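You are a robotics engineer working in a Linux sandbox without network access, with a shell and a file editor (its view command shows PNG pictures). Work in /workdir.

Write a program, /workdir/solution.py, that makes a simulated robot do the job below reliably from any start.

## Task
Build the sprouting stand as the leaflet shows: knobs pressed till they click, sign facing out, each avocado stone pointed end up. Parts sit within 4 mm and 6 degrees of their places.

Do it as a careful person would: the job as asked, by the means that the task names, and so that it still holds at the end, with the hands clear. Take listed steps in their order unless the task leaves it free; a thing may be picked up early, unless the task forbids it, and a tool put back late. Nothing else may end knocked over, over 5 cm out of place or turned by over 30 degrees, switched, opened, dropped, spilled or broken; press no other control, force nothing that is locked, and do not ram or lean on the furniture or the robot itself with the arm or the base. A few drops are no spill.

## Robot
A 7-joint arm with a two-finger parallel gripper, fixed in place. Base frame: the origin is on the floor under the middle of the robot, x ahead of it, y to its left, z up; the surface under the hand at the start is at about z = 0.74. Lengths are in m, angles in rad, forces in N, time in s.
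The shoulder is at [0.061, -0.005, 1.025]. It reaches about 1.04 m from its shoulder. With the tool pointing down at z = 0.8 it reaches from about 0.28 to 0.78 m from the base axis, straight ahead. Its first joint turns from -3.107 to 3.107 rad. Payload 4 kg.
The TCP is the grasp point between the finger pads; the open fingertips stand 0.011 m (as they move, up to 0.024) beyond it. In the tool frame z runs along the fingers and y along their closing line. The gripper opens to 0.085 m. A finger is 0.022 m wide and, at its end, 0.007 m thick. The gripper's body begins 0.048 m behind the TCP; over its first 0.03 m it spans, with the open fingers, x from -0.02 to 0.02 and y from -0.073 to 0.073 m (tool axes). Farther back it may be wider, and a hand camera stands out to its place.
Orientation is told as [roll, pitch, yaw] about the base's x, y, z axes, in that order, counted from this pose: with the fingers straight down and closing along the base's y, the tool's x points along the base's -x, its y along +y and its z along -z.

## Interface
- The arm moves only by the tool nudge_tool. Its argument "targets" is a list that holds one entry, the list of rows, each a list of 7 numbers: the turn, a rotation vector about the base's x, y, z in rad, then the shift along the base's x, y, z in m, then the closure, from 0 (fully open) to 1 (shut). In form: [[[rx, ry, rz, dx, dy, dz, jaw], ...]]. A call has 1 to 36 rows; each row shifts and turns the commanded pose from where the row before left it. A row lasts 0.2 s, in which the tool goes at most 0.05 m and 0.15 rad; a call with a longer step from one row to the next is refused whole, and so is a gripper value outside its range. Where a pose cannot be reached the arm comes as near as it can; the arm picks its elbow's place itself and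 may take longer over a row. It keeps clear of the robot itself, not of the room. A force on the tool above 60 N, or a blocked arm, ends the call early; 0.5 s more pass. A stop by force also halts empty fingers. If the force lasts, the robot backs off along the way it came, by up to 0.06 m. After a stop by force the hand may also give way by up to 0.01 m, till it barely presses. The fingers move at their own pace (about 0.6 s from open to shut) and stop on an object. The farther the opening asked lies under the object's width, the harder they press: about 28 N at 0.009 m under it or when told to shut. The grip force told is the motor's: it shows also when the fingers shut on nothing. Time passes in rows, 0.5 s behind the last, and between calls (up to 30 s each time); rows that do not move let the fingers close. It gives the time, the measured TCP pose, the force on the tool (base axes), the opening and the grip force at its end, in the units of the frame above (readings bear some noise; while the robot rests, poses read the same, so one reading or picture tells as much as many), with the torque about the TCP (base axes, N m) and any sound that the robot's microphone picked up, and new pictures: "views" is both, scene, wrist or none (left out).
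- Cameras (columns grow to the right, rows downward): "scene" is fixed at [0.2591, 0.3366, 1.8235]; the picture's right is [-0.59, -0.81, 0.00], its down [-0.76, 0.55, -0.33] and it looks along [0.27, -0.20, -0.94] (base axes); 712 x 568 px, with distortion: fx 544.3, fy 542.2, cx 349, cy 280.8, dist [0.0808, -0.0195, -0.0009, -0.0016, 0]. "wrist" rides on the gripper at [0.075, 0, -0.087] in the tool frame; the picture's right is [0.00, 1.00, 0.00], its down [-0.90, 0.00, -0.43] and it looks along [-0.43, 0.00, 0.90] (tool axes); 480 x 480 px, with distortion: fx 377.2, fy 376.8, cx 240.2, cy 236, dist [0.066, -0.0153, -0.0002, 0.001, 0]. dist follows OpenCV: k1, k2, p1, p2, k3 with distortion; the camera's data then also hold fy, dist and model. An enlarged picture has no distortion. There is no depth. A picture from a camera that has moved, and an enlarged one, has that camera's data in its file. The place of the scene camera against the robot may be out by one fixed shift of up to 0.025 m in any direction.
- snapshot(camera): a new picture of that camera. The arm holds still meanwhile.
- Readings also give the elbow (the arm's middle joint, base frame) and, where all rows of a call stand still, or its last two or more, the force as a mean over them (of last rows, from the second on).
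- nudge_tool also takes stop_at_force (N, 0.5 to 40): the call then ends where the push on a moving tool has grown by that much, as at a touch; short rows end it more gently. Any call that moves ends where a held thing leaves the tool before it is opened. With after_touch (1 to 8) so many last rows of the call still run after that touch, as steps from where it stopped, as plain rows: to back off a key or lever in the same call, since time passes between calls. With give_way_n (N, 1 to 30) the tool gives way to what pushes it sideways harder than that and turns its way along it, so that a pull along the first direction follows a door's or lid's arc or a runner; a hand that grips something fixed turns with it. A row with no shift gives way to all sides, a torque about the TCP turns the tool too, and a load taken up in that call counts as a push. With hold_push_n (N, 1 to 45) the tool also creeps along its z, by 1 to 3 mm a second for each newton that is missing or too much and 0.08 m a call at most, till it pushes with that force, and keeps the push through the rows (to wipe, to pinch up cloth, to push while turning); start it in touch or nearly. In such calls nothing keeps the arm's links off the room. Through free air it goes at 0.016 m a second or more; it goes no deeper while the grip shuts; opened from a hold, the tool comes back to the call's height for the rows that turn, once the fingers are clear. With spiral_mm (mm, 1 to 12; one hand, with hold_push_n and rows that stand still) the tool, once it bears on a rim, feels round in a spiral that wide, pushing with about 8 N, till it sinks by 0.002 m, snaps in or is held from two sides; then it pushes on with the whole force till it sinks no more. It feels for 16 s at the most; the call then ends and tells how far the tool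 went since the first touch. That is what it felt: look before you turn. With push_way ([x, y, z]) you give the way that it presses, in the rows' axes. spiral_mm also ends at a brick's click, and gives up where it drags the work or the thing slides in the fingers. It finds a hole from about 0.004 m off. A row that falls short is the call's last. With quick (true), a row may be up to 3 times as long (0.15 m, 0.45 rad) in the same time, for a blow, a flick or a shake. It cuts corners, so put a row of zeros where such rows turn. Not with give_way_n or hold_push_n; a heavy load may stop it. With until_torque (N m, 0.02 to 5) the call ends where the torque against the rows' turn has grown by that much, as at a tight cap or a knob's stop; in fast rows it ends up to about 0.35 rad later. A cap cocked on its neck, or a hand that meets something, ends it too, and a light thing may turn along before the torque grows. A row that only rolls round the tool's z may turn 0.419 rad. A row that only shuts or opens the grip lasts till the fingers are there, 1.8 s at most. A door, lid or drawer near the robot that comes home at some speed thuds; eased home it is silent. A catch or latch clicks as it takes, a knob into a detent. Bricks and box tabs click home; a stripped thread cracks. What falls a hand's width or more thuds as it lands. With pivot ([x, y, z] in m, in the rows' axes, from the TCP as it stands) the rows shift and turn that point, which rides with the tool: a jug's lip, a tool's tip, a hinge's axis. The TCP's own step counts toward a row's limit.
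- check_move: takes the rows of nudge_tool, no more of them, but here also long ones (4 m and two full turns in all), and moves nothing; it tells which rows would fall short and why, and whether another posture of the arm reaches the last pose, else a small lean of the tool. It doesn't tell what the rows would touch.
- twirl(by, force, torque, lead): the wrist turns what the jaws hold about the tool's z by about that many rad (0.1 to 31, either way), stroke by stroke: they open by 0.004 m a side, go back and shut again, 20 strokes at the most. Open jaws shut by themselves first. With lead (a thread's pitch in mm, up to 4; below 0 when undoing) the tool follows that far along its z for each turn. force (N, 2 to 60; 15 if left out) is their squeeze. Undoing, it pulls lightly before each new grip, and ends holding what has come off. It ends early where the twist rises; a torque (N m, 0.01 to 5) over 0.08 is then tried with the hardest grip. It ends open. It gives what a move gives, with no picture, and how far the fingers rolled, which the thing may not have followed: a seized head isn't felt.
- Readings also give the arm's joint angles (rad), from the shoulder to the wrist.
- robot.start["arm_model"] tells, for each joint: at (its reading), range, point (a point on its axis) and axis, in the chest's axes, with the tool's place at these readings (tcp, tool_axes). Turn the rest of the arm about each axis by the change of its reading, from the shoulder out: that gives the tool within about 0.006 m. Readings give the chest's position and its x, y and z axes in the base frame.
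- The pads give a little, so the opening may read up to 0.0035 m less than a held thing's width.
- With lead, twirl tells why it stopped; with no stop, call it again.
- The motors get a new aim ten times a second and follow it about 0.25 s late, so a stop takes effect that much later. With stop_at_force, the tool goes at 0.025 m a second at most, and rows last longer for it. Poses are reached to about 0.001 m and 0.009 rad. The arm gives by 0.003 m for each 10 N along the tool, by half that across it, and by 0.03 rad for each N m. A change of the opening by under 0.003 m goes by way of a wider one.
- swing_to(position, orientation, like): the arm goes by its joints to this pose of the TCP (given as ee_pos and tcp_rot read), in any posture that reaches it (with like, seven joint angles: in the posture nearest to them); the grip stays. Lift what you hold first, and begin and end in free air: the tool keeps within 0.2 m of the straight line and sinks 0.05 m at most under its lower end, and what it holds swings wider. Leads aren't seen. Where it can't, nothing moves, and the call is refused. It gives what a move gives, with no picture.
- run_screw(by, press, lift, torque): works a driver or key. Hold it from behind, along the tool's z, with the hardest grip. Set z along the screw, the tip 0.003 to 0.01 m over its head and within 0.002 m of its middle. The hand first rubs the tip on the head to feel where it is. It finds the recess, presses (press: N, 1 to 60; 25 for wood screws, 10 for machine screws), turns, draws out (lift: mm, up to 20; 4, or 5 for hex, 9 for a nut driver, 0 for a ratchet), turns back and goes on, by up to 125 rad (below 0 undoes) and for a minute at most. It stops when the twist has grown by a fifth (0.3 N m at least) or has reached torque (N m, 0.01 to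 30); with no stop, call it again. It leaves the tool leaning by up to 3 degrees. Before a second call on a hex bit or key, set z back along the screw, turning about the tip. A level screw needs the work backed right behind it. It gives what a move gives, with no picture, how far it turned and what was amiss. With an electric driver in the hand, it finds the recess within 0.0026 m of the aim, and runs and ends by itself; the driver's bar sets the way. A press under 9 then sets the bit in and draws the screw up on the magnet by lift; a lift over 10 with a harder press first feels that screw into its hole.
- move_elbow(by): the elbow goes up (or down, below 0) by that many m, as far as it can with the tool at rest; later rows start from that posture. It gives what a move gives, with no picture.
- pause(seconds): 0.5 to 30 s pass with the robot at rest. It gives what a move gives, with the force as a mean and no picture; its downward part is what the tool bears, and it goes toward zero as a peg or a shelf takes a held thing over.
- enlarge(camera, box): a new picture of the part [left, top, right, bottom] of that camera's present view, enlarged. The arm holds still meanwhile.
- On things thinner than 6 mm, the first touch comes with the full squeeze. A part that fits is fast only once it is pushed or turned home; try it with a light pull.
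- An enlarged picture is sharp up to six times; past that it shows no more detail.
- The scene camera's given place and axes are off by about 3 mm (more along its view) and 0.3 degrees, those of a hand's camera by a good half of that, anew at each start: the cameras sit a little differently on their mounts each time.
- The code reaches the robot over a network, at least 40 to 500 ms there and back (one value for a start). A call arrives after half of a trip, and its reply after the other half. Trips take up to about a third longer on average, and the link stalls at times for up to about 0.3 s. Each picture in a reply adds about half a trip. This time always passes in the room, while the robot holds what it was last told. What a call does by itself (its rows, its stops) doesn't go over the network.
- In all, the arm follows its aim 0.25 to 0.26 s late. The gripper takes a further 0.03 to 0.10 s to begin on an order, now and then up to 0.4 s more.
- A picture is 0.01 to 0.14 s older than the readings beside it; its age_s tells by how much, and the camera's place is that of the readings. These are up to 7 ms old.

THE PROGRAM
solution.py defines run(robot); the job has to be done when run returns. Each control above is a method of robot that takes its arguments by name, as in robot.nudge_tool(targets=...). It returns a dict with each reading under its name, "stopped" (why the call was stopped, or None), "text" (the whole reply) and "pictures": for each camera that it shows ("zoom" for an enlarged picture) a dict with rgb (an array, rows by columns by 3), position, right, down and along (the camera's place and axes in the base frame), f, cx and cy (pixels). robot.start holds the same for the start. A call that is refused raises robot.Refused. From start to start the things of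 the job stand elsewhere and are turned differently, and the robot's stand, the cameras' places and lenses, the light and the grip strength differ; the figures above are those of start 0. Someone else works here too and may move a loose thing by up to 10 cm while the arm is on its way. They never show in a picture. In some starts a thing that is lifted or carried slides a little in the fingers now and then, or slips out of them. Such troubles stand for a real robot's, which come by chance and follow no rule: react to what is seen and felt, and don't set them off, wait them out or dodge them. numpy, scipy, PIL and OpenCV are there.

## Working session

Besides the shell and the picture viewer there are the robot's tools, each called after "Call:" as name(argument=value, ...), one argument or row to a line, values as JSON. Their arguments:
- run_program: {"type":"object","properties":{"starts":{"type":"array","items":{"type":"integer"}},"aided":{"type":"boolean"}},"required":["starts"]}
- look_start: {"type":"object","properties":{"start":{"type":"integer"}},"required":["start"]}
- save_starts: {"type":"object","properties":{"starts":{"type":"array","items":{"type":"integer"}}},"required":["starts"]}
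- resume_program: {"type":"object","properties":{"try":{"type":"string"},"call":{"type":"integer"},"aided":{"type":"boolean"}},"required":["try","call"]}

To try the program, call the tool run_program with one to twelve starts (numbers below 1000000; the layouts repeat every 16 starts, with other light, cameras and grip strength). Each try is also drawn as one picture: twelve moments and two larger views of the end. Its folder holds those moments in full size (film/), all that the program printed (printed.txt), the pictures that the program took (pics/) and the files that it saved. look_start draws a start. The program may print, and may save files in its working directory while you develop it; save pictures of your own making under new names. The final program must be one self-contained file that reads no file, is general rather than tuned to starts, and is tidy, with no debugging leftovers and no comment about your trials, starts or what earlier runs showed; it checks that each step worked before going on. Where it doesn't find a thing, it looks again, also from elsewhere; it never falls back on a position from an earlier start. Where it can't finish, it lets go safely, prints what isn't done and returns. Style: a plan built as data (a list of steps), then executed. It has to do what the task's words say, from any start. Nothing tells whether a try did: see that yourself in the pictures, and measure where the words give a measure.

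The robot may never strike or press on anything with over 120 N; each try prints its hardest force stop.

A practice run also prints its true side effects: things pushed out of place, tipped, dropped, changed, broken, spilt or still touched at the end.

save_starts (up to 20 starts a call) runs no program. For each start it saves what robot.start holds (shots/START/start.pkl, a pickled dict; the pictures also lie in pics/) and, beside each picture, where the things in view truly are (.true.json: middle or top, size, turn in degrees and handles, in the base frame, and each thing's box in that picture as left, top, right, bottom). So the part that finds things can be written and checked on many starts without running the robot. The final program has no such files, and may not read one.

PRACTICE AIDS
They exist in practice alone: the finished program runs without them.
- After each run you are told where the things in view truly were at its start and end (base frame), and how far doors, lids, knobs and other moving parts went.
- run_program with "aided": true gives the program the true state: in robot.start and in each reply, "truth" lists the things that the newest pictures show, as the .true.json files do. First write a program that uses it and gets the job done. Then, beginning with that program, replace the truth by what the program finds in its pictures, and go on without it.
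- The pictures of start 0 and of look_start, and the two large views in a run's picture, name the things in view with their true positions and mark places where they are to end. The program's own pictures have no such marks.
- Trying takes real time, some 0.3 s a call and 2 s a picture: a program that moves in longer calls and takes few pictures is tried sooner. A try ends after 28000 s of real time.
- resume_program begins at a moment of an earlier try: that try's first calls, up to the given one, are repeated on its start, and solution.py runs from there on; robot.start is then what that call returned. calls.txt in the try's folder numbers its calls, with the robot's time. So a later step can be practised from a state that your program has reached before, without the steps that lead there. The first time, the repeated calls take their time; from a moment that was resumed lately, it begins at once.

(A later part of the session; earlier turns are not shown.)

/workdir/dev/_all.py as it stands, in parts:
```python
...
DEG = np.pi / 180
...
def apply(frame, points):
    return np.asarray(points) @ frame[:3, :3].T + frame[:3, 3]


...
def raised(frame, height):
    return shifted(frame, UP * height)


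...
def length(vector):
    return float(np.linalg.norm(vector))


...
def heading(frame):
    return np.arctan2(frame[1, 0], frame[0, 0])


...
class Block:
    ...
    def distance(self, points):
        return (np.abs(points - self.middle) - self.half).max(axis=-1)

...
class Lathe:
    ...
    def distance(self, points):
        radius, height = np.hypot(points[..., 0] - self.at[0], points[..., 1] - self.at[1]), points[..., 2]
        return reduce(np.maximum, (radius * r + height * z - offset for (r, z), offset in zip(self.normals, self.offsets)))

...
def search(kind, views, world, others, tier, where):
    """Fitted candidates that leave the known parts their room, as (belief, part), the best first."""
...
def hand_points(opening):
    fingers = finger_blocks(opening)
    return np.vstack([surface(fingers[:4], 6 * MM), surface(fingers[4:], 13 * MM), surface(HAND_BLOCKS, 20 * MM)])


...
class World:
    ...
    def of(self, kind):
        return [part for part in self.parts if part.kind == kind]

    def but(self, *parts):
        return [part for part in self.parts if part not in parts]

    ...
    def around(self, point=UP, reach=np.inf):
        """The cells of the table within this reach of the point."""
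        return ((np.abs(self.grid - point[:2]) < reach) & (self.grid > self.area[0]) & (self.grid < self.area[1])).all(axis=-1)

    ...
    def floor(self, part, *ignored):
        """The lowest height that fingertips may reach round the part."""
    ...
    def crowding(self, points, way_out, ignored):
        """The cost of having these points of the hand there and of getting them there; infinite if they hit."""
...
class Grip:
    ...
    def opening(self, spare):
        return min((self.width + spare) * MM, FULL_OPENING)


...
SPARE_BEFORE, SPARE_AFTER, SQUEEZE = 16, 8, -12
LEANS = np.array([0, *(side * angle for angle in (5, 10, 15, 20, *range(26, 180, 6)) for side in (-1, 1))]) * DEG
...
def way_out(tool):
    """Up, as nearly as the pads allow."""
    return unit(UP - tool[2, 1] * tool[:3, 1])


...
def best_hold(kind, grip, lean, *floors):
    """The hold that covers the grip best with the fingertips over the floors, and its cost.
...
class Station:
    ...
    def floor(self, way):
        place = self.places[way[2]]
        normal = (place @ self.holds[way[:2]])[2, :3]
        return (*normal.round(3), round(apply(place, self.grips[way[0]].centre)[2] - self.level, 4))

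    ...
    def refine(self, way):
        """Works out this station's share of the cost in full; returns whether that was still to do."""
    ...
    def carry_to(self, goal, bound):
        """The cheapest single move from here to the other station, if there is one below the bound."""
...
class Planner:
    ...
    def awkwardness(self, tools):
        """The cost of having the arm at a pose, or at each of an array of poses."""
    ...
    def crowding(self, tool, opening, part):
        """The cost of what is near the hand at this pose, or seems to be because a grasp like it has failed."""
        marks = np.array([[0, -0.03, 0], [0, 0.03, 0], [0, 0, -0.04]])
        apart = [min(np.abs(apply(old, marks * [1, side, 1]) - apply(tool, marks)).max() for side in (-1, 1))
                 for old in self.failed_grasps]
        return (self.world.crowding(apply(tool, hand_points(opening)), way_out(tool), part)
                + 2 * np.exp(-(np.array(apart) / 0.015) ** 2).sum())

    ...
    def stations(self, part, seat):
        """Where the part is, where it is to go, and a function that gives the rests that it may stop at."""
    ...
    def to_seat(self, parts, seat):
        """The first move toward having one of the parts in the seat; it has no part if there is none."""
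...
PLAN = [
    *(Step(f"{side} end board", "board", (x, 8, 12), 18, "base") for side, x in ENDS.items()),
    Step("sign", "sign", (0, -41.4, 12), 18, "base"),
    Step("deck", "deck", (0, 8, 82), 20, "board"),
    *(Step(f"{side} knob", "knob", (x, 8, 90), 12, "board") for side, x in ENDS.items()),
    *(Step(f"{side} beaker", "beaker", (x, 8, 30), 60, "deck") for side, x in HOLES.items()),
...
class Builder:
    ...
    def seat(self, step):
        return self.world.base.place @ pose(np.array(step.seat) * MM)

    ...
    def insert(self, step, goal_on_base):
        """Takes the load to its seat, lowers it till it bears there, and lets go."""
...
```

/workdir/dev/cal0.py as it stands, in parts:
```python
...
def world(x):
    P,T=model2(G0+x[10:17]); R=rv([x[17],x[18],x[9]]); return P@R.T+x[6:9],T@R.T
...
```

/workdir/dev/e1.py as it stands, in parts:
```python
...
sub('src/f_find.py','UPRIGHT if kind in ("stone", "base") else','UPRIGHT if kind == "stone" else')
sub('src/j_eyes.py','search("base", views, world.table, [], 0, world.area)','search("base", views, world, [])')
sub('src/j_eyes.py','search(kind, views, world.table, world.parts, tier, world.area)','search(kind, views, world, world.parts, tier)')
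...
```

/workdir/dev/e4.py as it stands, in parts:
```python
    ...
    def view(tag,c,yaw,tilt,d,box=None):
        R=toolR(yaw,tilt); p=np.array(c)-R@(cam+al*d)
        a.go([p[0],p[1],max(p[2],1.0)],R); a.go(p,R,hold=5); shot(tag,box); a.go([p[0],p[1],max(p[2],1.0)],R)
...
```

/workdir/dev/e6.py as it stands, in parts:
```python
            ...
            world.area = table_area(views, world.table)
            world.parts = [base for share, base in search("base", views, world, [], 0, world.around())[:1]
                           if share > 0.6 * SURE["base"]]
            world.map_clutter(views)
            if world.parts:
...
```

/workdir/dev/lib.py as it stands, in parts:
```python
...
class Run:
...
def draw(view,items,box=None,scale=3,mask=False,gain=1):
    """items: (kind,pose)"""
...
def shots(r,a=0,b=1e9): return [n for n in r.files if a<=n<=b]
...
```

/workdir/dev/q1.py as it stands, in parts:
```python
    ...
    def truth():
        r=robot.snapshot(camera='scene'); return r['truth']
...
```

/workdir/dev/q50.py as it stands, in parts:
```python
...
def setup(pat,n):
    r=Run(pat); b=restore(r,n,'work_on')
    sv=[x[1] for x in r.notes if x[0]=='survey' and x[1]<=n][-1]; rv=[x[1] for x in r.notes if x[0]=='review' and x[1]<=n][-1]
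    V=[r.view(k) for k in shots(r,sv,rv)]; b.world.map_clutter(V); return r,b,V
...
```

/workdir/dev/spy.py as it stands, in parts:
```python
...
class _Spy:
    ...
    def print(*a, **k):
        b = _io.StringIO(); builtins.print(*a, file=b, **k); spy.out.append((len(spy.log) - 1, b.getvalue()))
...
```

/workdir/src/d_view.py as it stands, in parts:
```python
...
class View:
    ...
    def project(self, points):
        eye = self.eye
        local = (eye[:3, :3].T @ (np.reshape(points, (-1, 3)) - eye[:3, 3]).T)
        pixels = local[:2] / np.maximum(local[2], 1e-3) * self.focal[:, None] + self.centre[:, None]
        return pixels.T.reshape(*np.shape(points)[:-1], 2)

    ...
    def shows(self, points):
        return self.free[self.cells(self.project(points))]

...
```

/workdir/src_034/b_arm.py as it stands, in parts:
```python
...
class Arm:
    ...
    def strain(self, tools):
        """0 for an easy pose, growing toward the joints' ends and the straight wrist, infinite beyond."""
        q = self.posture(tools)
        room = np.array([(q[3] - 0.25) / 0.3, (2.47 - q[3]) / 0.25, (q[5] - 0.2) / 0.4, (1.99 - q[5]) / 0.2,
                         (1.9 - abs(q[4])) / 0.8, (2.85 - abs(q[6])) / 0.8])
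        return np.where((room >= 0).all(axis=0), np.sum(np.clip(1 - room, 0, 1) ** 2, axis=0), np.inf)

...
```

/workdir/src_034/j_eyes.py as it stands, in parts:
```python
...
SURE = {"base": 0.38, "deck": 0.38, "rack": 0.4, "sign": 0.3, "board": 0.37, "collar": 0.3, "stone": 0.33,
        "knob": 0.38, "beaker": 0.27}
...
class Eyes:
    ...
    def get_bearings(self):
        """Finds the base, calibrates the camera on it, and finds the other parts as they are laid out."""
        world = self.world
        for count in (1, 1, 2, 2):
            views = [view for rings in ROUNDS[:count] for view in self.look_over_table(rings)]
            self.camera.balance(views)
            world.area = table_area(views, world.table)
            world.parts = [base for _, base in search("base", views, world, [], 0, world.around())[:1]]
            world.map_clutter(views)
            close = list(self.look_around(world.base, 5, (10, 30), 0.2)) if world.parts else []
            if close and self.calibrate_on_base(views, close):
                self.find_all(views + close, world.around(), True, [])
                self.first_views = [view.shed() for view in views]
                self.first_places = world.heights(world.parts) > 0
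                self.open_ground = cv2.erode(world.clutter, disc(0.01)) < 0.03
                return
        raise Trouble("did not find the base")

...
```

View /tmp/c.png

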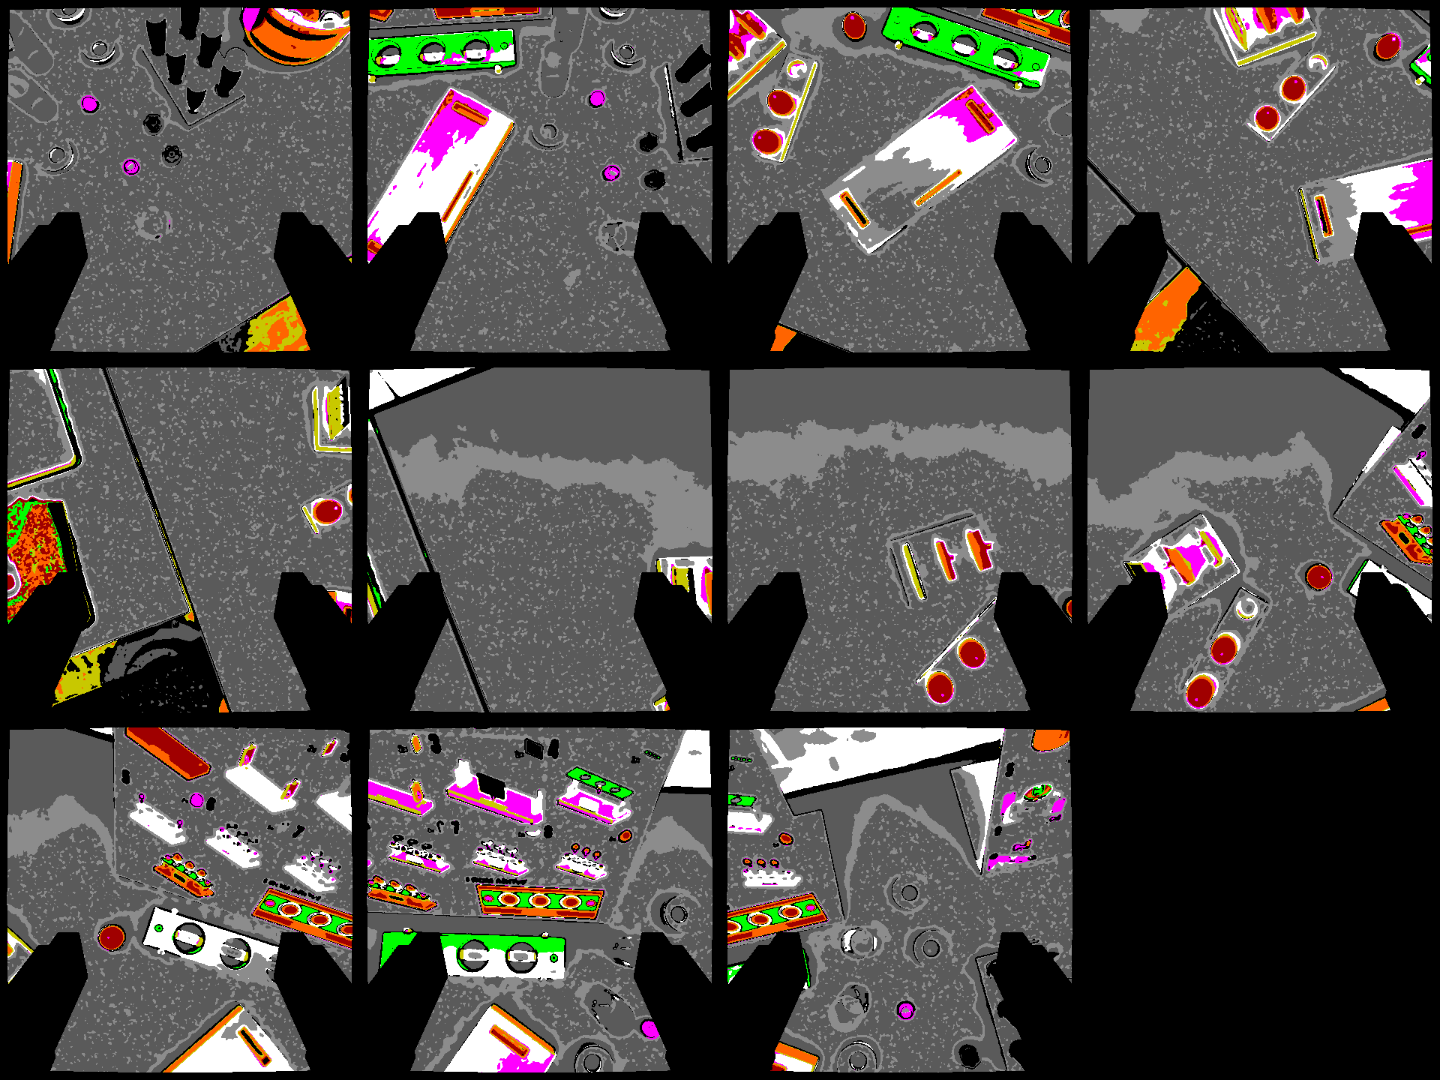

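```bash
cd /workdir; cp src_034/*.py src/; export OMP_NUM_THREADS=1 OPENBLAS_NUM_THREADS=1; python - <<'E'
import sys; sys.path.insert(0,'dev'); from sub import sub
sub('src/j_eyes.py','''            world.parts = [base for _, base in search("base", views, world, [], 0, world.around())[:1]]
''','''            world.parts = [base for share, base in search("base", views, world, [], 0, world.around())[:1]
                           if share > 0.4 * SURE["base"]]
''')
E
cd dev; cat q50.py q51.py q53.py; cat drop.py; cut -c1-200 ../runs/034_start207/printed.txt | head -60
```

```text
from lib import *
def setup(pat,n):
    r=Run(pat); b=restore(r,n,'work_on')
    sv=[x[1] for x in r.notes if x[0]=='survey' and x[1]<=n][-1]; rv=[x[1] for x in r.notes if x[0]=='review' and x[1]<=n][-1]
    V=[r.view(k) for k in shots(r,sv,rv)]; b.world.map_clutter(V); return r,b,V
if __name__=='__main__':
    ims=[]
    for pat,n,kind in (('032_start20',638,'sign'),('032_start24',417,'board'),('032_start25',530,'sign'),('032_start21',476,'board')):
        r=Run(pat)
        if '21' in pat:
            part=Part('board',pose([.5157,.2051,.7862])); 
            ns=shots(r,470,476)
            for k in ns: ims.append(cv2.resize(draw(r.view(k),[],box=(0,0,480,480),scale=1),(480,480)))
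            print([ (t['name'],t['centre'],t.get('tilt'),t['yaw']) for t in r.truth(ns,'board')]); continue
        r,b,V=setup(pat,n); part=[p for p in b.world.of(kind) if not p.step][0]
        ns=shots(r,0,n)[-3:]
        print(pat,part.middle,[ (t['name'],t['centre'],t.get('tilt'),t['yaw']) for t in r.truth(ns,kind)])
        for k in ns: ims.append(draw(r.view(k),[(kind,part.place)],box=(0,0,480,480),scale=1))
    cv2.imwrite('/tmp/c.png',np.vstack([np.hstack(ims[i:i+3]) for i in range(0,12,3)]))
from q50 import *
def show(m):
    if not m.part: return 'NONE'
    T=m.start@m.hold
    return 'cost %.1f %s lean %.0f tip z %.1f goal %s tilt %.0f'%(m.cost,m.grip,angle_between(T[:3,2],-UP)/DEG,apply(T,[0,0,fingertip(m.grip.opening(-1))])[2]*1e3,m.goal[:3,3]*1e3,angle_between(m.goal[:3,2],UP)/DEG)
for pat,n,kind,step in (('032_start20',638,'sign',2),('032_start20',580,'sign',2),('032_start24',417,'board',1),('032_start24',345,'board',1),('032_start25',530,'sign',2),('032_start25',492,'sign',2)):
    r,b,V=setup(pat,n); w=b.world; part=[p for p in w.of(kind) if not p.step][0]
    t=time.time(); m=b.planner.to_seat([part],b.seat(PLAN[step])); print(pat,n,w.table*1e3,part.middle*1e3,w.floor(part)*1e3,show(m),'%.0fs'%(time.time()-t),flush=True)
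from q50 import *
for pat,n,kind,step in (('032_start20',638,'sign',2),):
    r,b,V=setup(pat,n); w=b.world; part=[p for p in w.of(kind) if not p.step][0]
    if kind=='sign': part.place = raised(part.place, np.clip(w.floor(part) + 1.3 * MM - part.middle[2], 0, 2 * MM))
    start,goal,rests=b.planner.stations(part,b.seat(PLAN[step]))
    for g in range(4): print('goal',g,[(round(LEANS[l]/DEG),round(float(goal.costs[g,l].min()),1)) for l in np.argsort(LEANS) if np.isfinite(goal.costs[g,l].min())])
    for s in rests():
        a=start.carry_to(s,24); c=s.carry_to(goal,24)
        print((s.places[0][:3,3]*1e3).round(),s.places[0][:3,2],s.places[0][2,1].round(),'%.1f %.1f'%(a.cost,c.cost))
    cv2.imwrite('/tmp/m.png',show_map(w,3))

# ---- dev: let go of parts on the way, to practise finding them again
BUDGET=2600
_rng=[None]; _todo={}; _now=[False]
_ins=Builder.insert
def _ins2(s,step,g):
    if _rng[0] is None:
        _rng[0]=np.random.default_rng(int(abs(s.world.base.middle[0])*1e7)%100000)
        for k in DROP_KINDS: c=[x for x in PLAN if x.kind==k]; _todo[c[_rng[0].integers(len(c))]]=1
    _now[0]=bool(_todo.pop(step,0))
    return _ins(s,step,g)
Builder.insert=_ins2
_gl=Arm.glide
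def _gl2(s,*poses,step=0.048):
    if _now[0] and len(poses)>1:
        _now[0]=False; n=max(1,int(len(poses)*_rng[0].random()**globals().get('EARLY',1.5)*0.9))
        poses=list(poses[:n+1])
        if _rng[0].random()<globals().get('TILT',0):
            last=raised(poses[-1],0.025); tilt=[last@pose(rotation=about_y(a*DEG)) for a in (_rng[0].uniform(-50,-25),-25,25)]
            tilt=[t for t in tilt if np.isfinite(s.strain(t))]
            if tilt: s.move(*poses,last,tilt[0],step=step); poses=[tilt[0],tilt[0],tilt[0]]
        rows=s.rows_through(poses,step); jaw=float(np.clip(1-(s.opening+0.014)/FULL_OPENING,0,1))
        rows=[r[:6]+[jaw if i>=len(rows)-3 else r[6]] for i,r in enumerate(rows)]
        print('DEVDROP',n,len(poses)); s.send(rows[:36]); s.aim=s.tool.copy(); s.jaw=jaw; s.holding=None
        raise Dropped('the part left the fingers')
    return _gl(s,*poses,step=step)
Arm.glide=_gl2
Not done: sign 218 MB
```

```bash
cd /workdir/dev; export OMP_NUM_THREADS=1 OPENBLAS_NUM_THREADS=1; cat > r4.py <<'E'
from q50 import *
ims=[]
r=Run('034_start207'); 
print([(x[0],x[1]) for x in r.notes if x[0] in('work_on','survey','examine')][:60])
n=[x[1] for x in r.notes if x[0]=='work_on'][-3]
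r,b,V=setup('034_start207',n); part=[p for p in b.world.of('sign') if not p.step][0]
ns=shots(r,0,n)[-3:]
print(n,part.middle,part.place,[ (t['name'],t['centre'],t.get('tilt'),t['yaw']) for t in r.truth(ns,'sign')], b.world.floor(part))
for k in ns: ims.append(draw(r.view(k),[('sign',part.place)],scale=3))
r=Run('034_start206')
ex=[x[1] for x in r.notes if x[0]=='examine']; print(ex)
print([(x[0],x[1]) for x in r.notes if x[0] in('work_on','survey')][:60])
for e in ex:
    ns=shots(r,e)[:3]
    T=r.truth(ns,'board'); T=[t for t in T if abs(t['centre'][0]-.574)<.02 and abs(t['centre'][1]-.476)<.02 and t['centre'][2]<.77]
    if T and all(length(r.view(k).project(np.array(T[0]['centre']))-[240,180])<60 for k in ns):
        print(e,T[0])
        for k in ns:
            c=r.view(k).project(np.array(T[0]['centre'])); ims.append(draw(r.view(k),[],box=(c[0]-100,c[1]-100,c[0]+100,c[1]+100),scale=2.4))
        break
cv2.imwrite('/tmp/c.png',np.vstack([np.hstack([cv2.resize(x,(480,480)) for x in ims[i:i+3]]) for i in range(0,len(ims),3)]))
E
rm -f /tmp/c.png; timeout 400 python r4.py
```

```text
[('examine', 40), ('examine', 44), ('work_on', 51), ('survey', 68), ('examine', 94), ('work_on', 105), ('work_on', 126), ('work_on', 148), ('survey', 161), ('examine', 186), ('work_on', 196), ('survey', 198), ('examine', 223), ('work_on', 232), ('survey', 234), ('examine', 260), ('work_on', 270), ('survey', 272), ('examine', 298), ('work_on', 308), ('survey', 310), ('examine', 336), ('work_on', 346), ('survey', 348), ('examine', 374), ('work_on', 384), ('survey', 386), ('examine', 411), ('work_on', 420), ('survey', 422), ('examine', 447), ('work_on', 456), ('survey', 458), ('examine', 484), ('work_on', 494), ('survey', 496), ('examine', 522), ('work_on', 532), ('survey', 534), ('examine',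 560), ('work_on', 570)]
494 [0.54 0.44 0.75] [[-0.03  0.33 -0.94  0.57]
 [ 1.    0.01 -0.03  0.44]
 [-0.   -0.94 -0.33  0.76]
 [ 0.    0.    0.    1.  ]] [('chalk sign', [0.539, 0.436, 0.751], 109, 92.0)] 0.7397823879065332
[39, 44, 96, 105, 114, 123, 131, 164, 173, 186, 195, 231, 243, 252, 260, 291, 304, 314, 323, 358, 420, 431, 470, 481, 490, 498, 528, 564, 574, 582, 591, 623, 632, 639, 651, 688, 698, 708, 715, 745]
[('work_on', 54), ('survey', 70), ('work_on', 205), ('survey', 207), ('work_on', 331), ('survey', 333), ('work_on', 368), ('work_on', 392), ('survey', 394), ('work_on', 442), ('survey', 444), ('work_on', 537), ('survey', 539), ('work_on', 660), ('survey', 662)]
```

View /tmp/c.png

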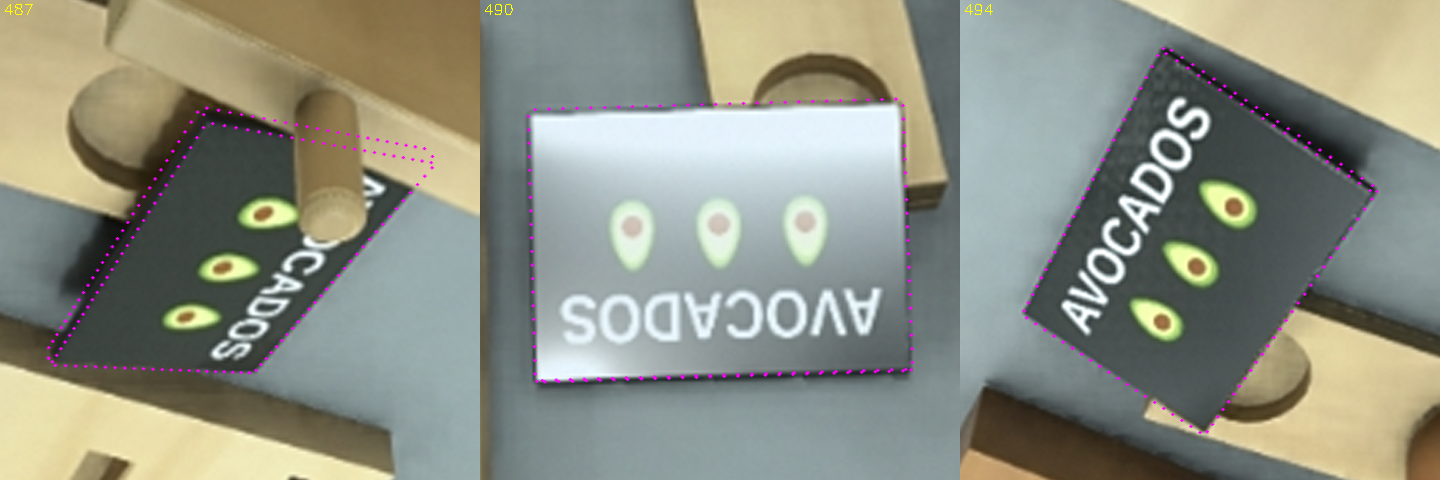

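```bash
cd /workdir/dev; export OMP_NUM_THREADS=1 OPENBLAS_NUM_THREADS=1; cat > r5.py <<'E'
from q50 import *
def why(b,part,step):
    start,goal,rests=b.planner.stations(part,b.seat(PLAN[step]))
    for g,grip in enumerate(start.grips):
        out=[]
        for l in np.argsort(LEANS):
            for a in range(len(start.places)):
                if np.isfinite(start.costs[g,l,a]):
                    way=(g,l,a); extra,hold=best_hold(part.kind,grip,LEANS[l],start.floor(way))
                    T=start.places[a]@hold; pts=apply(T,hand_points(grip.opening(SPARE_BEFORE)))
                    hit=[]
                    for o in b.world.but(part):
                        d=o.distance(pts+np.array([0, 0.008, 0.02, 0.04])[:, None, None]*way_out(T)).min()
                        if d<0: hit.append('%s%.0f'%(o.kind,d*1e3))
                    out.append('%d:%.1f/%.1f/%s'%(round(LEANS[l]/DEG),start.strains[way],extra,'+'.join(hit) or '%.1f'%b.planner.crowding(T,grip.opening(SPARE_BEFORE),part)))
        print(g,grip.width,grip.heights,grip.turn,grip.tip,grip.x,grip.y,' '.join(out[::2]))
    return start,goal,rests
if __name__=='__main__':
    r,b,V=setup('034_start207',494); part=[p for p in b.world.of('sign') if not p.step][0]
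    print([(p.kind,(p.middle*1e3).round(),round(heading(p.place)/DEG)) for p in b.world.parts if length(p.middle-part.middle)<.25])
    why(b,part,2)
    ns=shots(r,0,494)[-14:-3]; ims=[draw(r.view(k),[('sign',part.place)],box=(0,0,480,480),scale=1) for k in ns if r.view(k).shows(part.middle)]
    cv2.imwrite('/tmp/c.png',np.hstack(ims[:3]))
E
rm -f /tmp/c.png; timeout 400 python r5.py
```

```text
[('base', array([571., 227., 755.]), -89), ('rack', array([528., 541., 749.]), 5), ('stone', array([410., 375., 765.]), 0), ('stone', array([637., 422., 768.]), 0), ('board', array([577., 346., 796.]), -88), ('sign', array([539., 436., 752.]), 92)]
0 80 (40, 56) 90 0.0 0.0 0.0 -128:0.6/1.0/rack-6 -116:0.1/0.5/rack-6 -104:0.0/0.4/rack-6 -92:0.2/0.7/rack-6 -80:0.6/1.1/rack-6 -68:1.3/1.2/rack-6 -56:3.8/1.3/rack-6
1 80 (40, 56) 270 0.0 0.0 0.0 68:2.4/1.2/rack-6 80:0.8/1.1/rack-6 92:0.3/0.7/rack-6 104:0.3/0.4/rack-6 116:0.6/0.5/rack-6 128:1.2/1.0/rack-6
2 4 (40, 56) 0 0.0 0.0 0.0 
3 4 (40, 56) 180 0.0 0.0 0.0 
4 80 (2, 18) 90 0.0 0.0 0.0 -122:1.0/0.6/rack-3 -110:0.0/0.7/1.5 -98:0.1/0.7/1.4 -86:0.4/0.7/rack-2 -74:0.7/0.7/rack-4 -62:1.9/0.6/rack-4 -50:4.6/0.6/base-6+rack-4
5 80 (2, 18) 270 0.0 0.0 0.0 68:1.9/0.7/rack-4 80:0.7/0.7/rack-3 92:0.3/0.7/rack-1 104:0.4/0.7/rack-0 116:0.7/0.6/rack-1
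6 80 (21, 37) 90 0.0 0.0 0.0 -122:0.2/0.6/rack-5 -110:0.0/0.7/rack-5 -98:0.1/0.7/rack-5 -86:0.4/0.7/rack-5 -74:0.7/0.7/rack-5 -62:2.1/0.8/rack-5 -50:5.0/0.8/rack-5
7 80 (21, 37) 270 0.0 0.0 0.0 68:2.1/0.7/rack-6 80:0.7/0.7/rack-5 92:0.3/0.7/rack-5 104:0.3/0.7/rack-5 116:0.6/0.6/rack-5
8 58 (27.5, 30.5) 0.0 -90 0 0.0 -176:1.0/1.7/0.0 -164:2.3/1.9/0.0 146:3.1/1.9/0.1 158:1.2/1.9/0.1 170:1.0/1.8/0.0
9 58 (27.5, 30.5) 0.0 -90 -26 0.0 -176:1.0/1.7/0.0 -152:4.4/1.9/0.0 152:1.5/1.9/0.0 164:1.1/1.8/0.0 176:1.0/1.7/0.0
10 58 (27.5, 30.5) 0.0 -90 26 0.0 -176:1.0/1.7/0.2 -164:2.0/1.9/0.3 158:1.2/1.9/0.0 170:1.0/1.8/0.0
11 58 (27.5, 30.5) 0.0 90 0 0.0 -32:3.7/1.9/0.0 -10:2.1/1.8/0.0 0:2.2/1.7/0.0 10:2.5/1.8/0.0 20:2.7/1.9/0.0 32:3.0/1.9/0.1
12 58 (27.5, 30.5) 0.0 90 -26 0.0 -26:3.6/1.9/0.0 -5:2.1/1.7/0.0 5:2.4/1.7/0.0 15:2.7/1.8/0.0 26:2.9/1.9/0.0 38:3.5/1.9/0.0
13 58 (27.5, 30.5) 0.0 90 26 0.0 -32:3.7/1.9/0.2 -10:2.0/1.8/0.4 0:2.2/1.7/0.0 10:2.5/1.8/0.0 20:2.6/1.9/0.0
```

View /tmp/c.png

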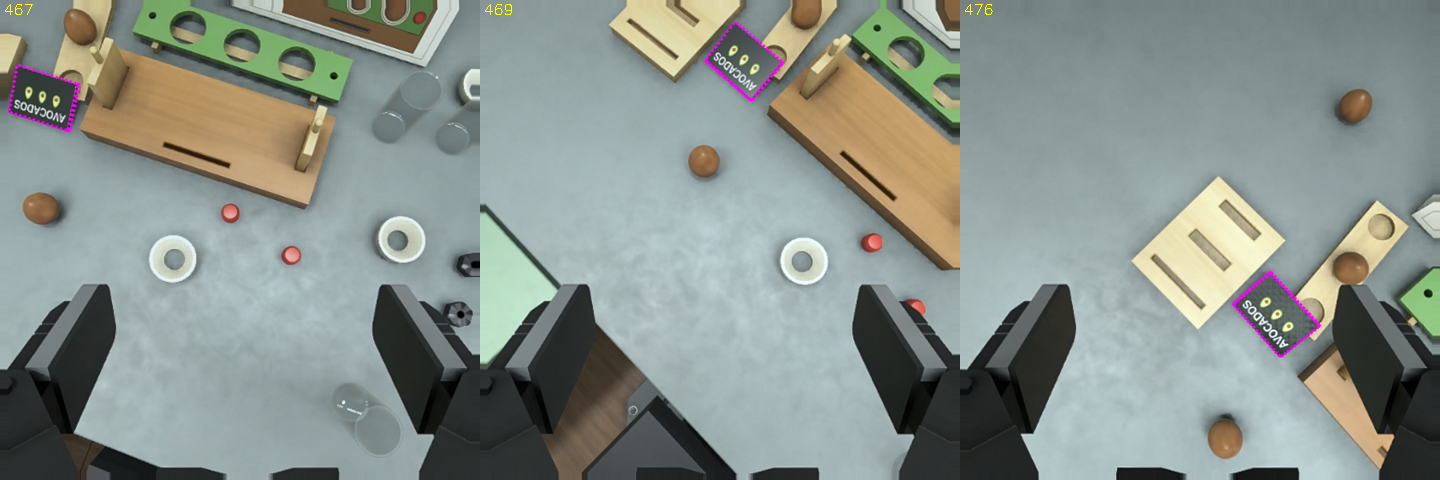

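```bash
cd /workdir/dev; export OMP_NUM_THREADS=1 OPENBLAS_NUM_THREADS=1; cat > r6.py <<'E'
from r5 import *
r,b,V=setup('034_start207',494); part=[p for p in b.world.of('sign') if not p.step][0]
start,goal,rests=b.planner.stations(part,b.seat(PLAN[2]))
print('table',b.world.table*1e3, start.level*1e3)
for g in range(4): print('goal',g,[(round(LEANS[l]/DEG),round(float(goal.costs[g,l].min()),1)) for l in np.argsort(LEANS) if np.isfinite(goal.costs[g,l].min())])
for s in rests():
    a=start.carry_to(s,24); c=s.carry_to(goal,24)
    print((s.places[0][:3,3]*1e3).round(),s.places[0][:3,2],s.places[0][2,1].round(),'%.1f %.1f'%(a.cost,c.cost), a.grip and (a.grip.width,a.grip.heights), round(s.level*1e3,1))
m=b.planner.to_seat([part],b.seat(PLAN[2])); print(m.cost,m.grip)
E
timeout 400 python r6.py; grep -v "^ " ../runs/034_start207/printed.txt | head; python - <<'E'
import pickle
L=pickle.load(open('/workdir/runs/034_start207/log.pkl','rb')); print([str(x)[:100] for x in L['out']][:30] if not isinstance(L['out'],str) else L['out'][:1500])
E
```

```text
table 740.1823879065331 739.7823879065331
goal 0 [(-32, 2.5), (-26, 1.5), (-20, 0.9), (-15, 0.8), (-10, 0.9), (-5, 1.1), (0, 1.3), (5, 1.6), (10, 1.8), (15, 1.9), (20, 2.1), (26, 2.3), (32, 2.6)]
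goal 1 [(-32, 1.0), (-26, 0.6), (-20, 0.3), (-15, 0.2), (-10, 0.1), (-5, 0.0), (0, 0.0), (5, 0.0), (10, 0.1), (15, 0.4), (20, 0.8), (26, 1.3), (32, 2.3)]
goal 2 [(-44, 2.4), (-38, 1.7), (-32, 1.2), (-26, 0.9), (-20, 0.7), (-15, 0.6), (-10, 0.5), (-5, 0.4), (0, 0.3), (5, 0.4), (10, 0.5), (15, 0.5), (20, 0.6), (26, 0.8), (32, 1.0), (38, 1.3), (44, 1.7), (50, 2.2), (56, 2.8), (62, 3.4), (68, 4.1)]
goal 3 [(-44, 2.4), (-38, 1.7), (-32, 1.2), (-26, 0.9), (-20, 0.7), (-15, 0.6), (-10, 0.5), (-5, 0.4), (0, 0.3), (5, 0.4), (10, 0.5), (15, 0.7), (20, 0.9), (26, 1.1), (32, 1.4), (38, 1.6), (44, 1.9), (50, 2.1), (56, 2.6), (62, 3.9)]
[530. 226. 752.] [0. 0. 1.] 0.0 24.0 0.7 None 769.8
[365. 451. 742.] [0. 1. 0.] -1.0 2.7 24.0 (58, (27.5, 30.5)) 739.8
[390. 466. 742.] [-0.87  0.5   0.  ] -1.0 2.7 24.0 (58, (27.5, 30.5)) 739.8
[390. 495. 742.] [-0.87 -0.5   0.  ] -1.0 2.7 24.0 (58, (27.5, 30.5)) 739.8
[365. 509. 742.] [-0. -1.  0.] -1.0 2.7 24.0 (58, (27.5, 30.5)) 739.8
[340. 495. 742.] [ 0.87 -0.5   0.  ] -1.0 2.8 24.0 (80, (2, 18)) 739.8
[340. 466. 742.] [0.87 0.5  0.  ] -1.0 2.7 24.0 (58, (27.5, 30.5)) 739.8
[365. 509. 742.] [ 0. -1.  0.] 1.0 24.0 24.0 None 739.8
[340. 495. 742.] [ 0.87 -0.5   0.  ] 1.0 24.0 24.0 None 739.8
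[340. 466. 742.] [0.87 0.5  0.  ] 1.0 24.0 24.0 None 739.8
[365. 451. 742.] [0. 1. 0.] 1.0 24.0 24.0 None 739.8
[390. 466. 742.] [-0.87  0.5   0.  ] 1.0 24.0 24.0 None 739.8
[390. 495. 742.] [-0.87 -0.5   0.  ] 1.0 24.0 24.0 None 739.8
[300. 371. 742.] [0. 1. 0.] -1.0 2.7 24.0 (58, (27.5, 30.5)) 739.8
[325. 386. 742.] [-0.87  0.5   0.  ] -1.0 2.7 24.0 (58, (27.5, 30.5)) 739.8
[325. 415. 742.] [-0.87 -0.5   0.  ] -1.0 2.7 24.0 (58, (27.5, 30.5)) 739.8
[300. 429. 742.] [-0. -1.  0.] -1.0 2.7 24.0 (58, (27.5, 30.5)) 739.8
[275. 415. 742.] [ 0.87 -0.5   0.  ] -1.0 2.8 24.0 (80, (2, 18)) 739.8
[275. 386. 742.] [0.87 0.5  0.  ] -1.0 2.7 24.0 (58, (27.5, 30.5)) 739.8
[300. 429. 742.] [ 0. -1.  0.] 1.0 24.0 24.0 None 739.8
[275. 415. 742.] [ 0.87 -0.5   0.  ] 1.0 24.0 24.0 None 739.8
[275. 386. 742.] [0.87 0.5  0.  ] 1.0 24.0 24.0 None 739.8
[300. 371. 742.] [0. 1. 0.] 1.0 24.0 24.0 None 739.8
[325. 386. 742.] [-0.87  0.5   0.  ] 1.0 24.0 24.0 None 739.8
[325. 415. 742.] [-0.87 -0.5   0.  ] 1.0 24.0 24.0 None 739.8
[300. 531. 742.] [0. 1. 0.] -1.0 2.7 24.0 (58, (27.5, 30.5)) 739.8
[325. 546. 742.] [-0.87  0.5   0.  ] -1.0 2.7 24.0 (58, (27.5, 30.5)) 739.8
[325. 575. 742.] [-0.87 -0.5   0.  ] -1.0 2.7 24.0 (58, (27.5, 30.5)) 739.8
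[300. 589. 742.] [-0. -1.  0.] -1.0 2.7 24.0 (58, (27.5, 30.5)) 739.8
[275. 575. 742.] [ 0.87 -0.5   0.  ] -1.0 2.8 24.0 (80, (2, 18)) 739.8
[275. 546. 742.] [0.87 0.5  0.  ] -1.0 2.7 24.0 (58, (27.5, 30.5)) 739.8
[300. 589. 742.] [ 0. -1.  0.] 1.0 24.0 24.0 None 739.8
[275. 575. 742.] [ 0.87 -0.5   0.  ] 1.0 24.0 24.0 None 739.8
[275. 546. 742.] [0.87 0.5  0.  ] 1.0 24.0 24.0 None 739.8
[300. 531. 742.] [0. 1. 0.] 1.0 24.0 24.0 None 739.8
[325. 546. 742.] [-0.87  0.5   0.  ] 1.0 24.0 24.0 None 739.8
[325. 575. 742.] [-0.87 -0.5   0.  ] 1.0 24.0 24.0 None 739.8
24.0 None
Not done: sign 218 MB
["(24, '   search base 0 0.40@574,227,755t0 7.3s\\n')", "(40, '   support base(571.4,226.8,755.2 y-88.9 t0.0) 0.48\\n')", "(40, '   support base(571.4,226.8,755.2 y-88.9 t0.0) 0.48\\n')", "(40, '   support base(571.4,226.8,755.2 y-88.9 t0.0) 0.49\\n')", "(40, '   support base(571.4,226.8,755.2 y-88.9 t0.0) 0.46\\n')", "(40, '   support base(571.4,226.8,755.2 y-88.9 t0.0) 0.46\\n')", "(40, '   support base(571.4,226.8,755.2 y-88.9 t0.0) 0.45\\n')", "(40, '   support base(571.4,226.8,755.2 y91.1 t0.0) 0.40\\n')", "(40, '   support base(571.4,226.8,755.2 y91.1 t0.0) 0.43\\n')", "(40, '   support base(571.4,226.8,755.2 y91.1 t0.0) 0.31\\n')", "(40, '   support base(571.4,226.8,755.2 y91.1 t0.0) 0.39\\n')", "(40, '   support base(571.4,226.8,755.2 y91.1 t0.0) 0.43\\n')", "(40, '   support base(571.4,226.8,755.2 y91.1 t0.0) 0.39\\n')", "(40, 'find_all [v3 v5 v7..] # True []\\n')", "(40, '   search deck 0 0.41@685,297,759t0 0.08@697,304,747t2 4.8s\\n')", "(40, 'examine deck(684.8,296.8,758.7 y90.0 t0.2) True\\n')", "(44, '   support deck(684.7,296.7,758.1 y89.9 t0.2) 0.43\\n')", "(44, '   support deck(684.7,296.7,758.1 y89.9 t0.2) 0.43\\n')", "(44, '   support deck(684.7,296.7,758.1 y89.9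 t0.2) 0.43\\n')", "(44, '   support deck(684.4,152.5,758.2 y89.8 t0.3) 0.52\\n')", "(44, '   support deck(684.5,224.7,758.3 y89.9 t0.3) 0.63\\n')", "(44, '   support deck(684.9,368.8,758.0 y89.9 t0.1) 0.29\\n')", "(44, '   support deck(686.5,440.9,756.5 y89.2 t0.6) 0.13\\n')", "(44, '   support deck(684.5,224.7,758.3 y89.9 t0.3) 0.63\\n')", "(44, '   search rack 0 0.40@528,542,749t0 7.4s\\n')", "(44, '   support sign(478.5,538.2,774.2 y-84.9 t0.0) 0.37\\n')", "(44, '   search sign 0 0.35@479,538,774t0 0.26@667,-413,774t0 0.26@560,-327,774t0 0.25@657,-414,774t", "(44, 'examine sign(478.5,538.2,774.2 y-84.9 t0.0) True\\n')", "(51, '   support sign(478.3,537.6,774.2 y-84.6 t0.0) 0.45\\n')", "(51, '   support sign(478.3,537.6,774.2 y-84.6 t0.0) 0.45\\n')"]
```

```bash
cd /workdir/dev; export OMP_NUM_THREADS=1 OPENBLAS_NUM_THREADS=1; cat ../src/b_arm.py; cat > r7.py <<'E'
from r5 import *
r,b,V=setup('034_start207',494); part=[p for p in b.world.of('sign') if not p.step][0]
start,goal,rests=b.planner.stations(part,b.seat(PLAN[2]))
for g in (0,1):
  for l in np.argsort(LEANS):
    if 25<abs(LEANS[l]/DEG)<60:
        T=goal.places[0]@goal.holds[g,l]; print(g,round(LEANS[l]/DEG),T[:3,2],T[2,0].round(2),b.arm.strain(T),b.arm.strain(raised(T,.08)),b.planner.awkwardness(T))
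for s in rests()[1:7]:
    for g in (0,1):
        out=[]
        for l in np.argsort(LEANS):
            if abs(LEANS[l])<65*DEG and np.isfinite(s.costs[g,l,0]): s.refine((g,l,0)); out.append((round(LEANS[l]/DEG),round(float(s.costs[g,l,0]),1)))
        print(s.places[0][:3,2],g,out)
import json
for i in range(16): print(i,[(t['name'][-4:],round(t['yaw']),np.round(t['centre'][:2],2).tolist()) for t in (lambda j:j if isinstance(j,list) else j['things'])(json.load(open(f'/workdir/shots/{i}/pics/000_scene.true.json'))) if t['name'][-4:] in('base','sign')])
E
timeout 400 python r7.py
```

```text
# ---------------------------------------------------------------- arm

FULL_OPENING = 0.0852
PAD_HALF_WIDTH = 0.011
OUT_OF_REACH = "out of reach"


def fingertip(opening):
    """How far the fingertips stand beyond the TCP at this opening."""
    return 0.011 + 0.93 * (np.sqrt(0.0572 ** 2 - (opening / 2 - 0.005) ** 2) - 0.0431)


class Arm:
    """Motion, readings and the elbow-up kinematics that the planning relies on."""

    def __init__(self, robot):
        self.robot = robot
        model = robot.start["arm_model"]
        joints = np.array(model["point"])
        self.shoulder = joints[1] + robot.start["chest position"]
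        self.upper_arm = length(joints[3] - joints[1])
        self.forearm = length(joints[5] - joints[3])
        self.hand_length = length(np.array(model["tcp"]) - joints[5])
        self.jaw = 0.0
        self.holding = None  # the opening at which the fingers took hold of something
        self.clicks = 0
        self.read(robot.start)
        self.aim = self.tool.copy()

    def read(self, reply):
        self.reply = reply
        self.tool = pose(reply["ee_pos"], Rotation.from_euler("xyz", reply["tcp_rot"]).as_matrix() @ FINGERS_DOWN)
        self.opening = reply["grip_width"]
        self.clicks += any(sound in str(reply.get("heard")) for sound in ("snap", "click"))
        return reply

    def wrist(self, tools):
        return tools[..., :3, 3] - self.hand_length * tools[..., :3, 2]

    def posture(self, tools):
        """The seven joint angles for a pose, or an array of poses, with the elbow straight up; NaN out of reach."""
        reach = self.wrist(tools) - self.shoulder
        a, b, d = self.upper_arm, self.forearm, np.linalg.norm(reach, axis=-1)
        bend = (d * d - a * a - b * b) / (2 * a * b)
        q1, q4 = np.arctan2(reach[..., 1], reach[..., 0]), np.arccos(np.where(np.abs(bend) < 1, bend, np.nan))
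        q2 = np.arccos(reach[..., 2] / d) - np.arctan2(b * np.sin(q4), a + b * np.cos(q4))
        c1, s1, c, s = np.cos(q1), np.sin(q1), np.cos(q2 + q4), np.sin(q2 + q4)
        forearm = np.array([[c1 * c, s1 * c, -s], [-s1, c1, 0 * s], [c1 * s, s1 * s, c]])
        m = np.einsum("ij...,...jk->ik...", forearm, tools[..., :3, :3])
        return np.array([q1, q2, 0 * q1, q4, -np.arctan2(m[1, 2], m[0, 2]),
                         np.arccos(np.clip(m[2, 2], -1, 1)), np.arctan2(m[2, 1], m[2, 0])])

    def strain(self, tools):
        """0 for an easy pose, growing toward the joints' ends and the straight wrist, infinite beyond."""
        q = self.posture(tools)
        room = np.array([(q[3] - 0.25) / 0.3, (2.47 - q[3]) / 0.25, (q[5] - 0.2) / 0.4, (1.99 - q[5]) / 0.2,
                         (1.9 - abs(q[4])) / 0.8, (2.85 - abs(q[6])) / 0.8])
        return np.where((room >= 0).all(axis=0), np.sum(np.clip(1 - room, 0, 1) ** 2, axis=0), np.inf)

    def within_reach(self, tool):
        """This pose, drawn toward the robot if the arm is too short for it."""
        reach = self.wrist(tool) - self.shoulder
        most = np.sqrt(max((self.upper_arm + self.forearm - 0.005) ** 2 - reach[2] ** 2, 0))
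        return shifted(tool, -unit(reach * [1, 1, 0]) * max(length(reach[:2]) - most, 0))

    def rows_through(self, poses, step):
        rows, last = [], self.aim
        for goal in poses:
            shift, spin = goal[:3, 3] - last[:3, 3], turn_of(goal[:3, :3] @ last[:3, :3].T)
            count = max(1, int(np.ceil(max(length(shift) / step, length(spin) / min(0.14, 4 * step)))))
            rows += [[*(spin / count).tolist(), *(shift / count).tolist(), self.jaw]] * count
            last = goal
        return rows

    def rest_rows(self, count):
        return [[0.0] * 6 + [self.jaw]] * count

    def send(self, rows, **options):
        """One call; returns why it ended early, or None."""
        reply = self.read(self.robot.nudge_tool(targets=[rows], **options))
        stopped = reply["stopped"] or (OUT_OF_REACH if OUT_OF_REACH in reply["text"] else None)
        if stopped:
            self.aim = self.tool.copy()
        if self.holding and self.opening < max(self.holding - 7 * MM, self.holding / 2):
            self.holding = None
            raise Dropped("the part left the fingers")
        return stopped

    def move(self, *poses, step=0.04, rest=0, **options):
        """Straight moves through the poses; returns why they ended early, or None."""
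        rows = self.rows_through(poses, step) + self.rest_rows(rest)
        self.aim = poses[-1].copy()
        for first in range(0, len(rows), 36):
            stopped = self.send(rows[first:first + 36], **options)
            if stopped:
                return stopped
        return None

    def go(self, *poses, **options):
        stopped = self.move(*poses, **options)
        if stopped:
            raise Trouble(f"a move ended early ({stopped})")

    def glide(self, *poses, step=0.048):
        """Goes through free air, as nearly through the poses as the arm can, and keeps the elbow up."""
        for stretch in np.array_split(poses, 1 + len(poses) // 16):
            stopped = self.move(*stretch, step=step, rest=2)
            if stopped not in (None, OUT_OF_REACH):
                raise Trouble(f"a move ended early ({stopped})")
            q1, q2 = self.posture(self.tool)[:2]
            elbow = self.shoulder + self.upper_arm * np.r_[np.cos(q1) * np.sin(q2), np.sin(q1) * np.sin(q2), np.cos(q2)]
            if length(elbow - self.reply["elbow"]) > 0.1:
                self.read(self.robot.move_elbow(by=0.3))

    def trim(self, goal, tolerance=0.5 * MM):
        """Works off the landing error that the readings show."""
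        for _ in range(4):
            miss, twist = goal[:3, 3] - self.tool[:3, 3], turn_of(goal[:3, :3] @ self.tool[:3, :3].T)
            if length(miss * [1, 1, 0.5]) < tolerance and length(twist) < 0.007:
                break
            self.send([[*(twist * (length(twist) > 0.007)).tolist(), *(0.8 * miss).tolist(), self.jaw]]
                      + self.rest_rows(2))
        self.aim = goal.copy()

    def set_opening(self, opening, rest=1):
        self.jaw = float(np.clip(1 - opening / FULL_OPENING, 0, 1))
        return self.send(self.rest_rows(1 + rest))

    def swing(self, goal):
        """Goes to the goal by the joints, into the elbow-up posture; returns whether the arm found a way."""
        angles = Rotation.from_matrix(goal[:3, :3] @ FINGERS_DOWN).as_euler("xyz")
        try:
            self.read(self.robot.swing_to(position=goal[:3, 3].tolist(), orientation=angles.tolist(),
                                          like=self.posture(goal).tolist()))
        except self.robot.Refused:
            return False
        self.aim = self.tool.copy()
        return True

    def route(self, start, end):
        """The sweep from start to end, held more upright on the way if the wrist would else be too straight or bent."""
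        def risk(path):
            q = self.posture(np.array(path))
            return np.sum((q[5] < 0.5) | (q[5] > 1.99) | (abs(q[4]) > 1.5))

        return min((self.sweep(start, end, upright) for upright in (0, 0.5, 1)), key=risk)

    def sweep(self, start, end, upright=0.0):
        """Poses from start to end: the wrist goes round the shoulder, and the last joint stays in its range."""
        ends = [self.wrist(tool) - self.shoulder for tool in (start, end)]
        radii = [np.hypot(w[0], w[1]) for w in ends]
        bearings = [np.arctan2(w[1], w[0]) for w in ends]
        leans = [turn_of(aligning(-UP, tool[:3, 2])) for tool in (start, end)]
        yaws = [b + wrap(heading(turn(-lean) @ tool[:3, :3]) - b)
                for b, lean, tool in zip(bearings, leans, (start, end))]
        leans = [about_z(-yaw) @ lean for yaw, lean in zip(yaws, leans)]
        count = 1 + int(max(length(end[:3, 3] - start[:3, 3]) / 0.035, abs(yaws[1] - yaws[0]) / 0.12,
                            length(leans[1] - leans[0]) / 0.1))
        poses = []
        for share in np.arange(1, count + 1) / count:
            def mix(pair):
                return pair[0] + share * (pair[1] - pair[0])
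            lean = mix(leans) * (1 - upright * min(1, 4 * share, 4 - 4 * share))
            axes = about_z(mix(yaws)) @ turn(lean) @ np.diag([1.0, -1.0, -1.0])
            wrist = self.shoulder + [mix(radii) * np.cos(mix(bearings)), mix(radii) * np.sin(mix(bearings)), 0]
            position = wrist + self.hand_length * axes[:, 2]
            position[2] = mix([start[2, 3], end[2, 3]])
            poses.append(pose(position, axes))
        return poses
0 -56 [ 0.83  0.02 -0.56] -0.83 inf inf inf
0 -50 [ 0.77  0.02 -0.64] -0.77 inf inf inf
0 -44 [ 0.69  0.01 -0.72] -0.69 inf inf inf
0 -38 [ 0.62  0.01 -0.79] -0.62 inf 0.6293693366649458 inf
0 -32 [ 0.53  0.01 -0.85] -0.53 1.2274389801899868 0.36072678446468287 2.4777794710701606
0 -26 [ 0.44  0.01 -0.9 ] -0.44 0.706430896442549 0.20874454796007405 1.4710061765452243
0 26 [-0.44 -0.01 -0.9 ] 0.44 0.9588647642191004 0.8993383560225364 2.286823013380025
0 32 [-0.53 -0.01 -0.85] 0.53 0.959123346732701 1.008576948958444 2.5654163253803266
0 38 [-0.62 -0.01 -0.79] 0.62 1.1720744576244195 inf inf
0 44 [-0.69 -0.01 -0.72] 0.69 inf inf inf
0 50 [-0.77 -0.02 -0.64] 0.77 inf inf inf
0 56 [-0.83 -0.02 -0.56] 0.83 inf inf inf
1 -56 [-0.83 -0.02 -0.56] -0.83 inf inf inf
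1 -50 [-0.77 -0.02 -0.64] -0.77 inf inf inf
1 -44 [-0.69 -0.01 -0.72] -0.69 inf inf inf
1 -38 [-0.62 -0.01 -0.79] -0.62 0.2424390813375322 inf inf
1 -32 [-0.53 -0.01 -0.85] -0.53 0.0 0.11886690642747222 1.008480612842963
1 -26 [-0.44 -0.01 -0.9 ] -0.44 0.0 0.0 0.5558307321426013
1 26 [ 0.44  0.01 -0.9 ] 0.44 0.7064308964425489 0.2087445479600721 1.343795337541009
1 32 [ 0.53  0.01 -0.85] 0.53 1.3812414721608133 0.36072678446468287 2.339684286314678
1 38 [ 0.62  0.01 -0.79] 0.62 inf 0.6451196284398379 inf
1 44 [ 0.69  0.01 -0.72] 0.69 inf inf inf
1 50 [ 0.77  0.02 -0.64] 0.77 inf inf inf
1 56 [ 0.83  0.02 -0.56] 0.83 inf inf inf
[0. 1. 0.] 0 [(-62, 3.5)]
[0. 1. 0.] 1 [(62, 2.4)]
[-0.87  0.5   0.  ] 0 [(-62, 1.4), (-56, 1.7), (-50, 2.0), (-44, 2.4), (-38, 3.1)]
[-0.87  0.5   0.  ] 1 [(50, 3.0), (56, 2.0), (62, 1.6)]
[-0.87 -0.5   0.  ] 0 [(-62, 2.7)]
[-0.87 -0.5   0.  ] 1 [(62, 2.8)]
[-0. -1.  0.] 0 [(-62, 2.3), (-56, 3.3)]
[-0. -1.  0.] 1 [(56, 3.3), (62, 2.4)]
[ 0.87 -0.5   0.  ] 0 [(-62, 1.4), (-56, 1.7), (-50, 2.0), (-44, 2.5), (-38, inf)]
[ 0.87 -0.5   0.  ] 1 [(50, 3.0), (56, 2.0), (62, 1.6)]
[0.87 0.5  0.  ] 0 [(-62, 4.6)]
[0.87 0.5  0.  ] 1 [(62, 3.2)]
0 [('base', -1, [0.4, 0.08]), ('sign', -90, [0.55, 0.48])]
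1 [('base', -167, [0.47, 0.16]), ('sign', -92, [0.56, 0.43])]
2 [('base', -92, [0.55, 0.29]), ('sign', -123, [0.42, 0.64])]
3 [('base', -135, [0.49, 0.18]), ('sign', -89, [0.51, 0.52])]
4 [('base', -60, [0.42, 0.16]), ('sign', -76, [0.51, 0.51])]
5 [('base', -165, [0.47, 0.23]), ('sign', -111, [0.52, 0.56])]
6 [('base', -171, [0.39, 0.22]), ('sign', -65, [0.4, 0.5])]
7 [('base', -91, [0.52, 0.3]), ('sign', -92, [0.41, 0.61])]
8 [('base', -91, [0.56, 0.29]), ('sign', -77, [0.42, 0.61])]
9 [('base', -8, [0.44, 0.13]), ('sign', -85, [0.55, 0.48])]
10 [('base', -90, [0.54, 0.24]), ('sign', -93, [0.42, 0.58])]
11 [('base', -16, [0.43, 0.2]), ('sign', -67, [0.42, 0.56])]
12 [('base', 14, [0.42, 0.18]), ('sign', -108, [0.42, 0.57])]
13 [('base', -33, [0.48, 0.12]), ('sign', -112, [0.51, 0.51])]
14 [('base', -90, [0.55, 0.22]), ('sign', -93, [0.5, 0.57])]
15 [('base', -89, [0.57, 0.23]), ('sign', -85, [0.48, 0.54])]
```

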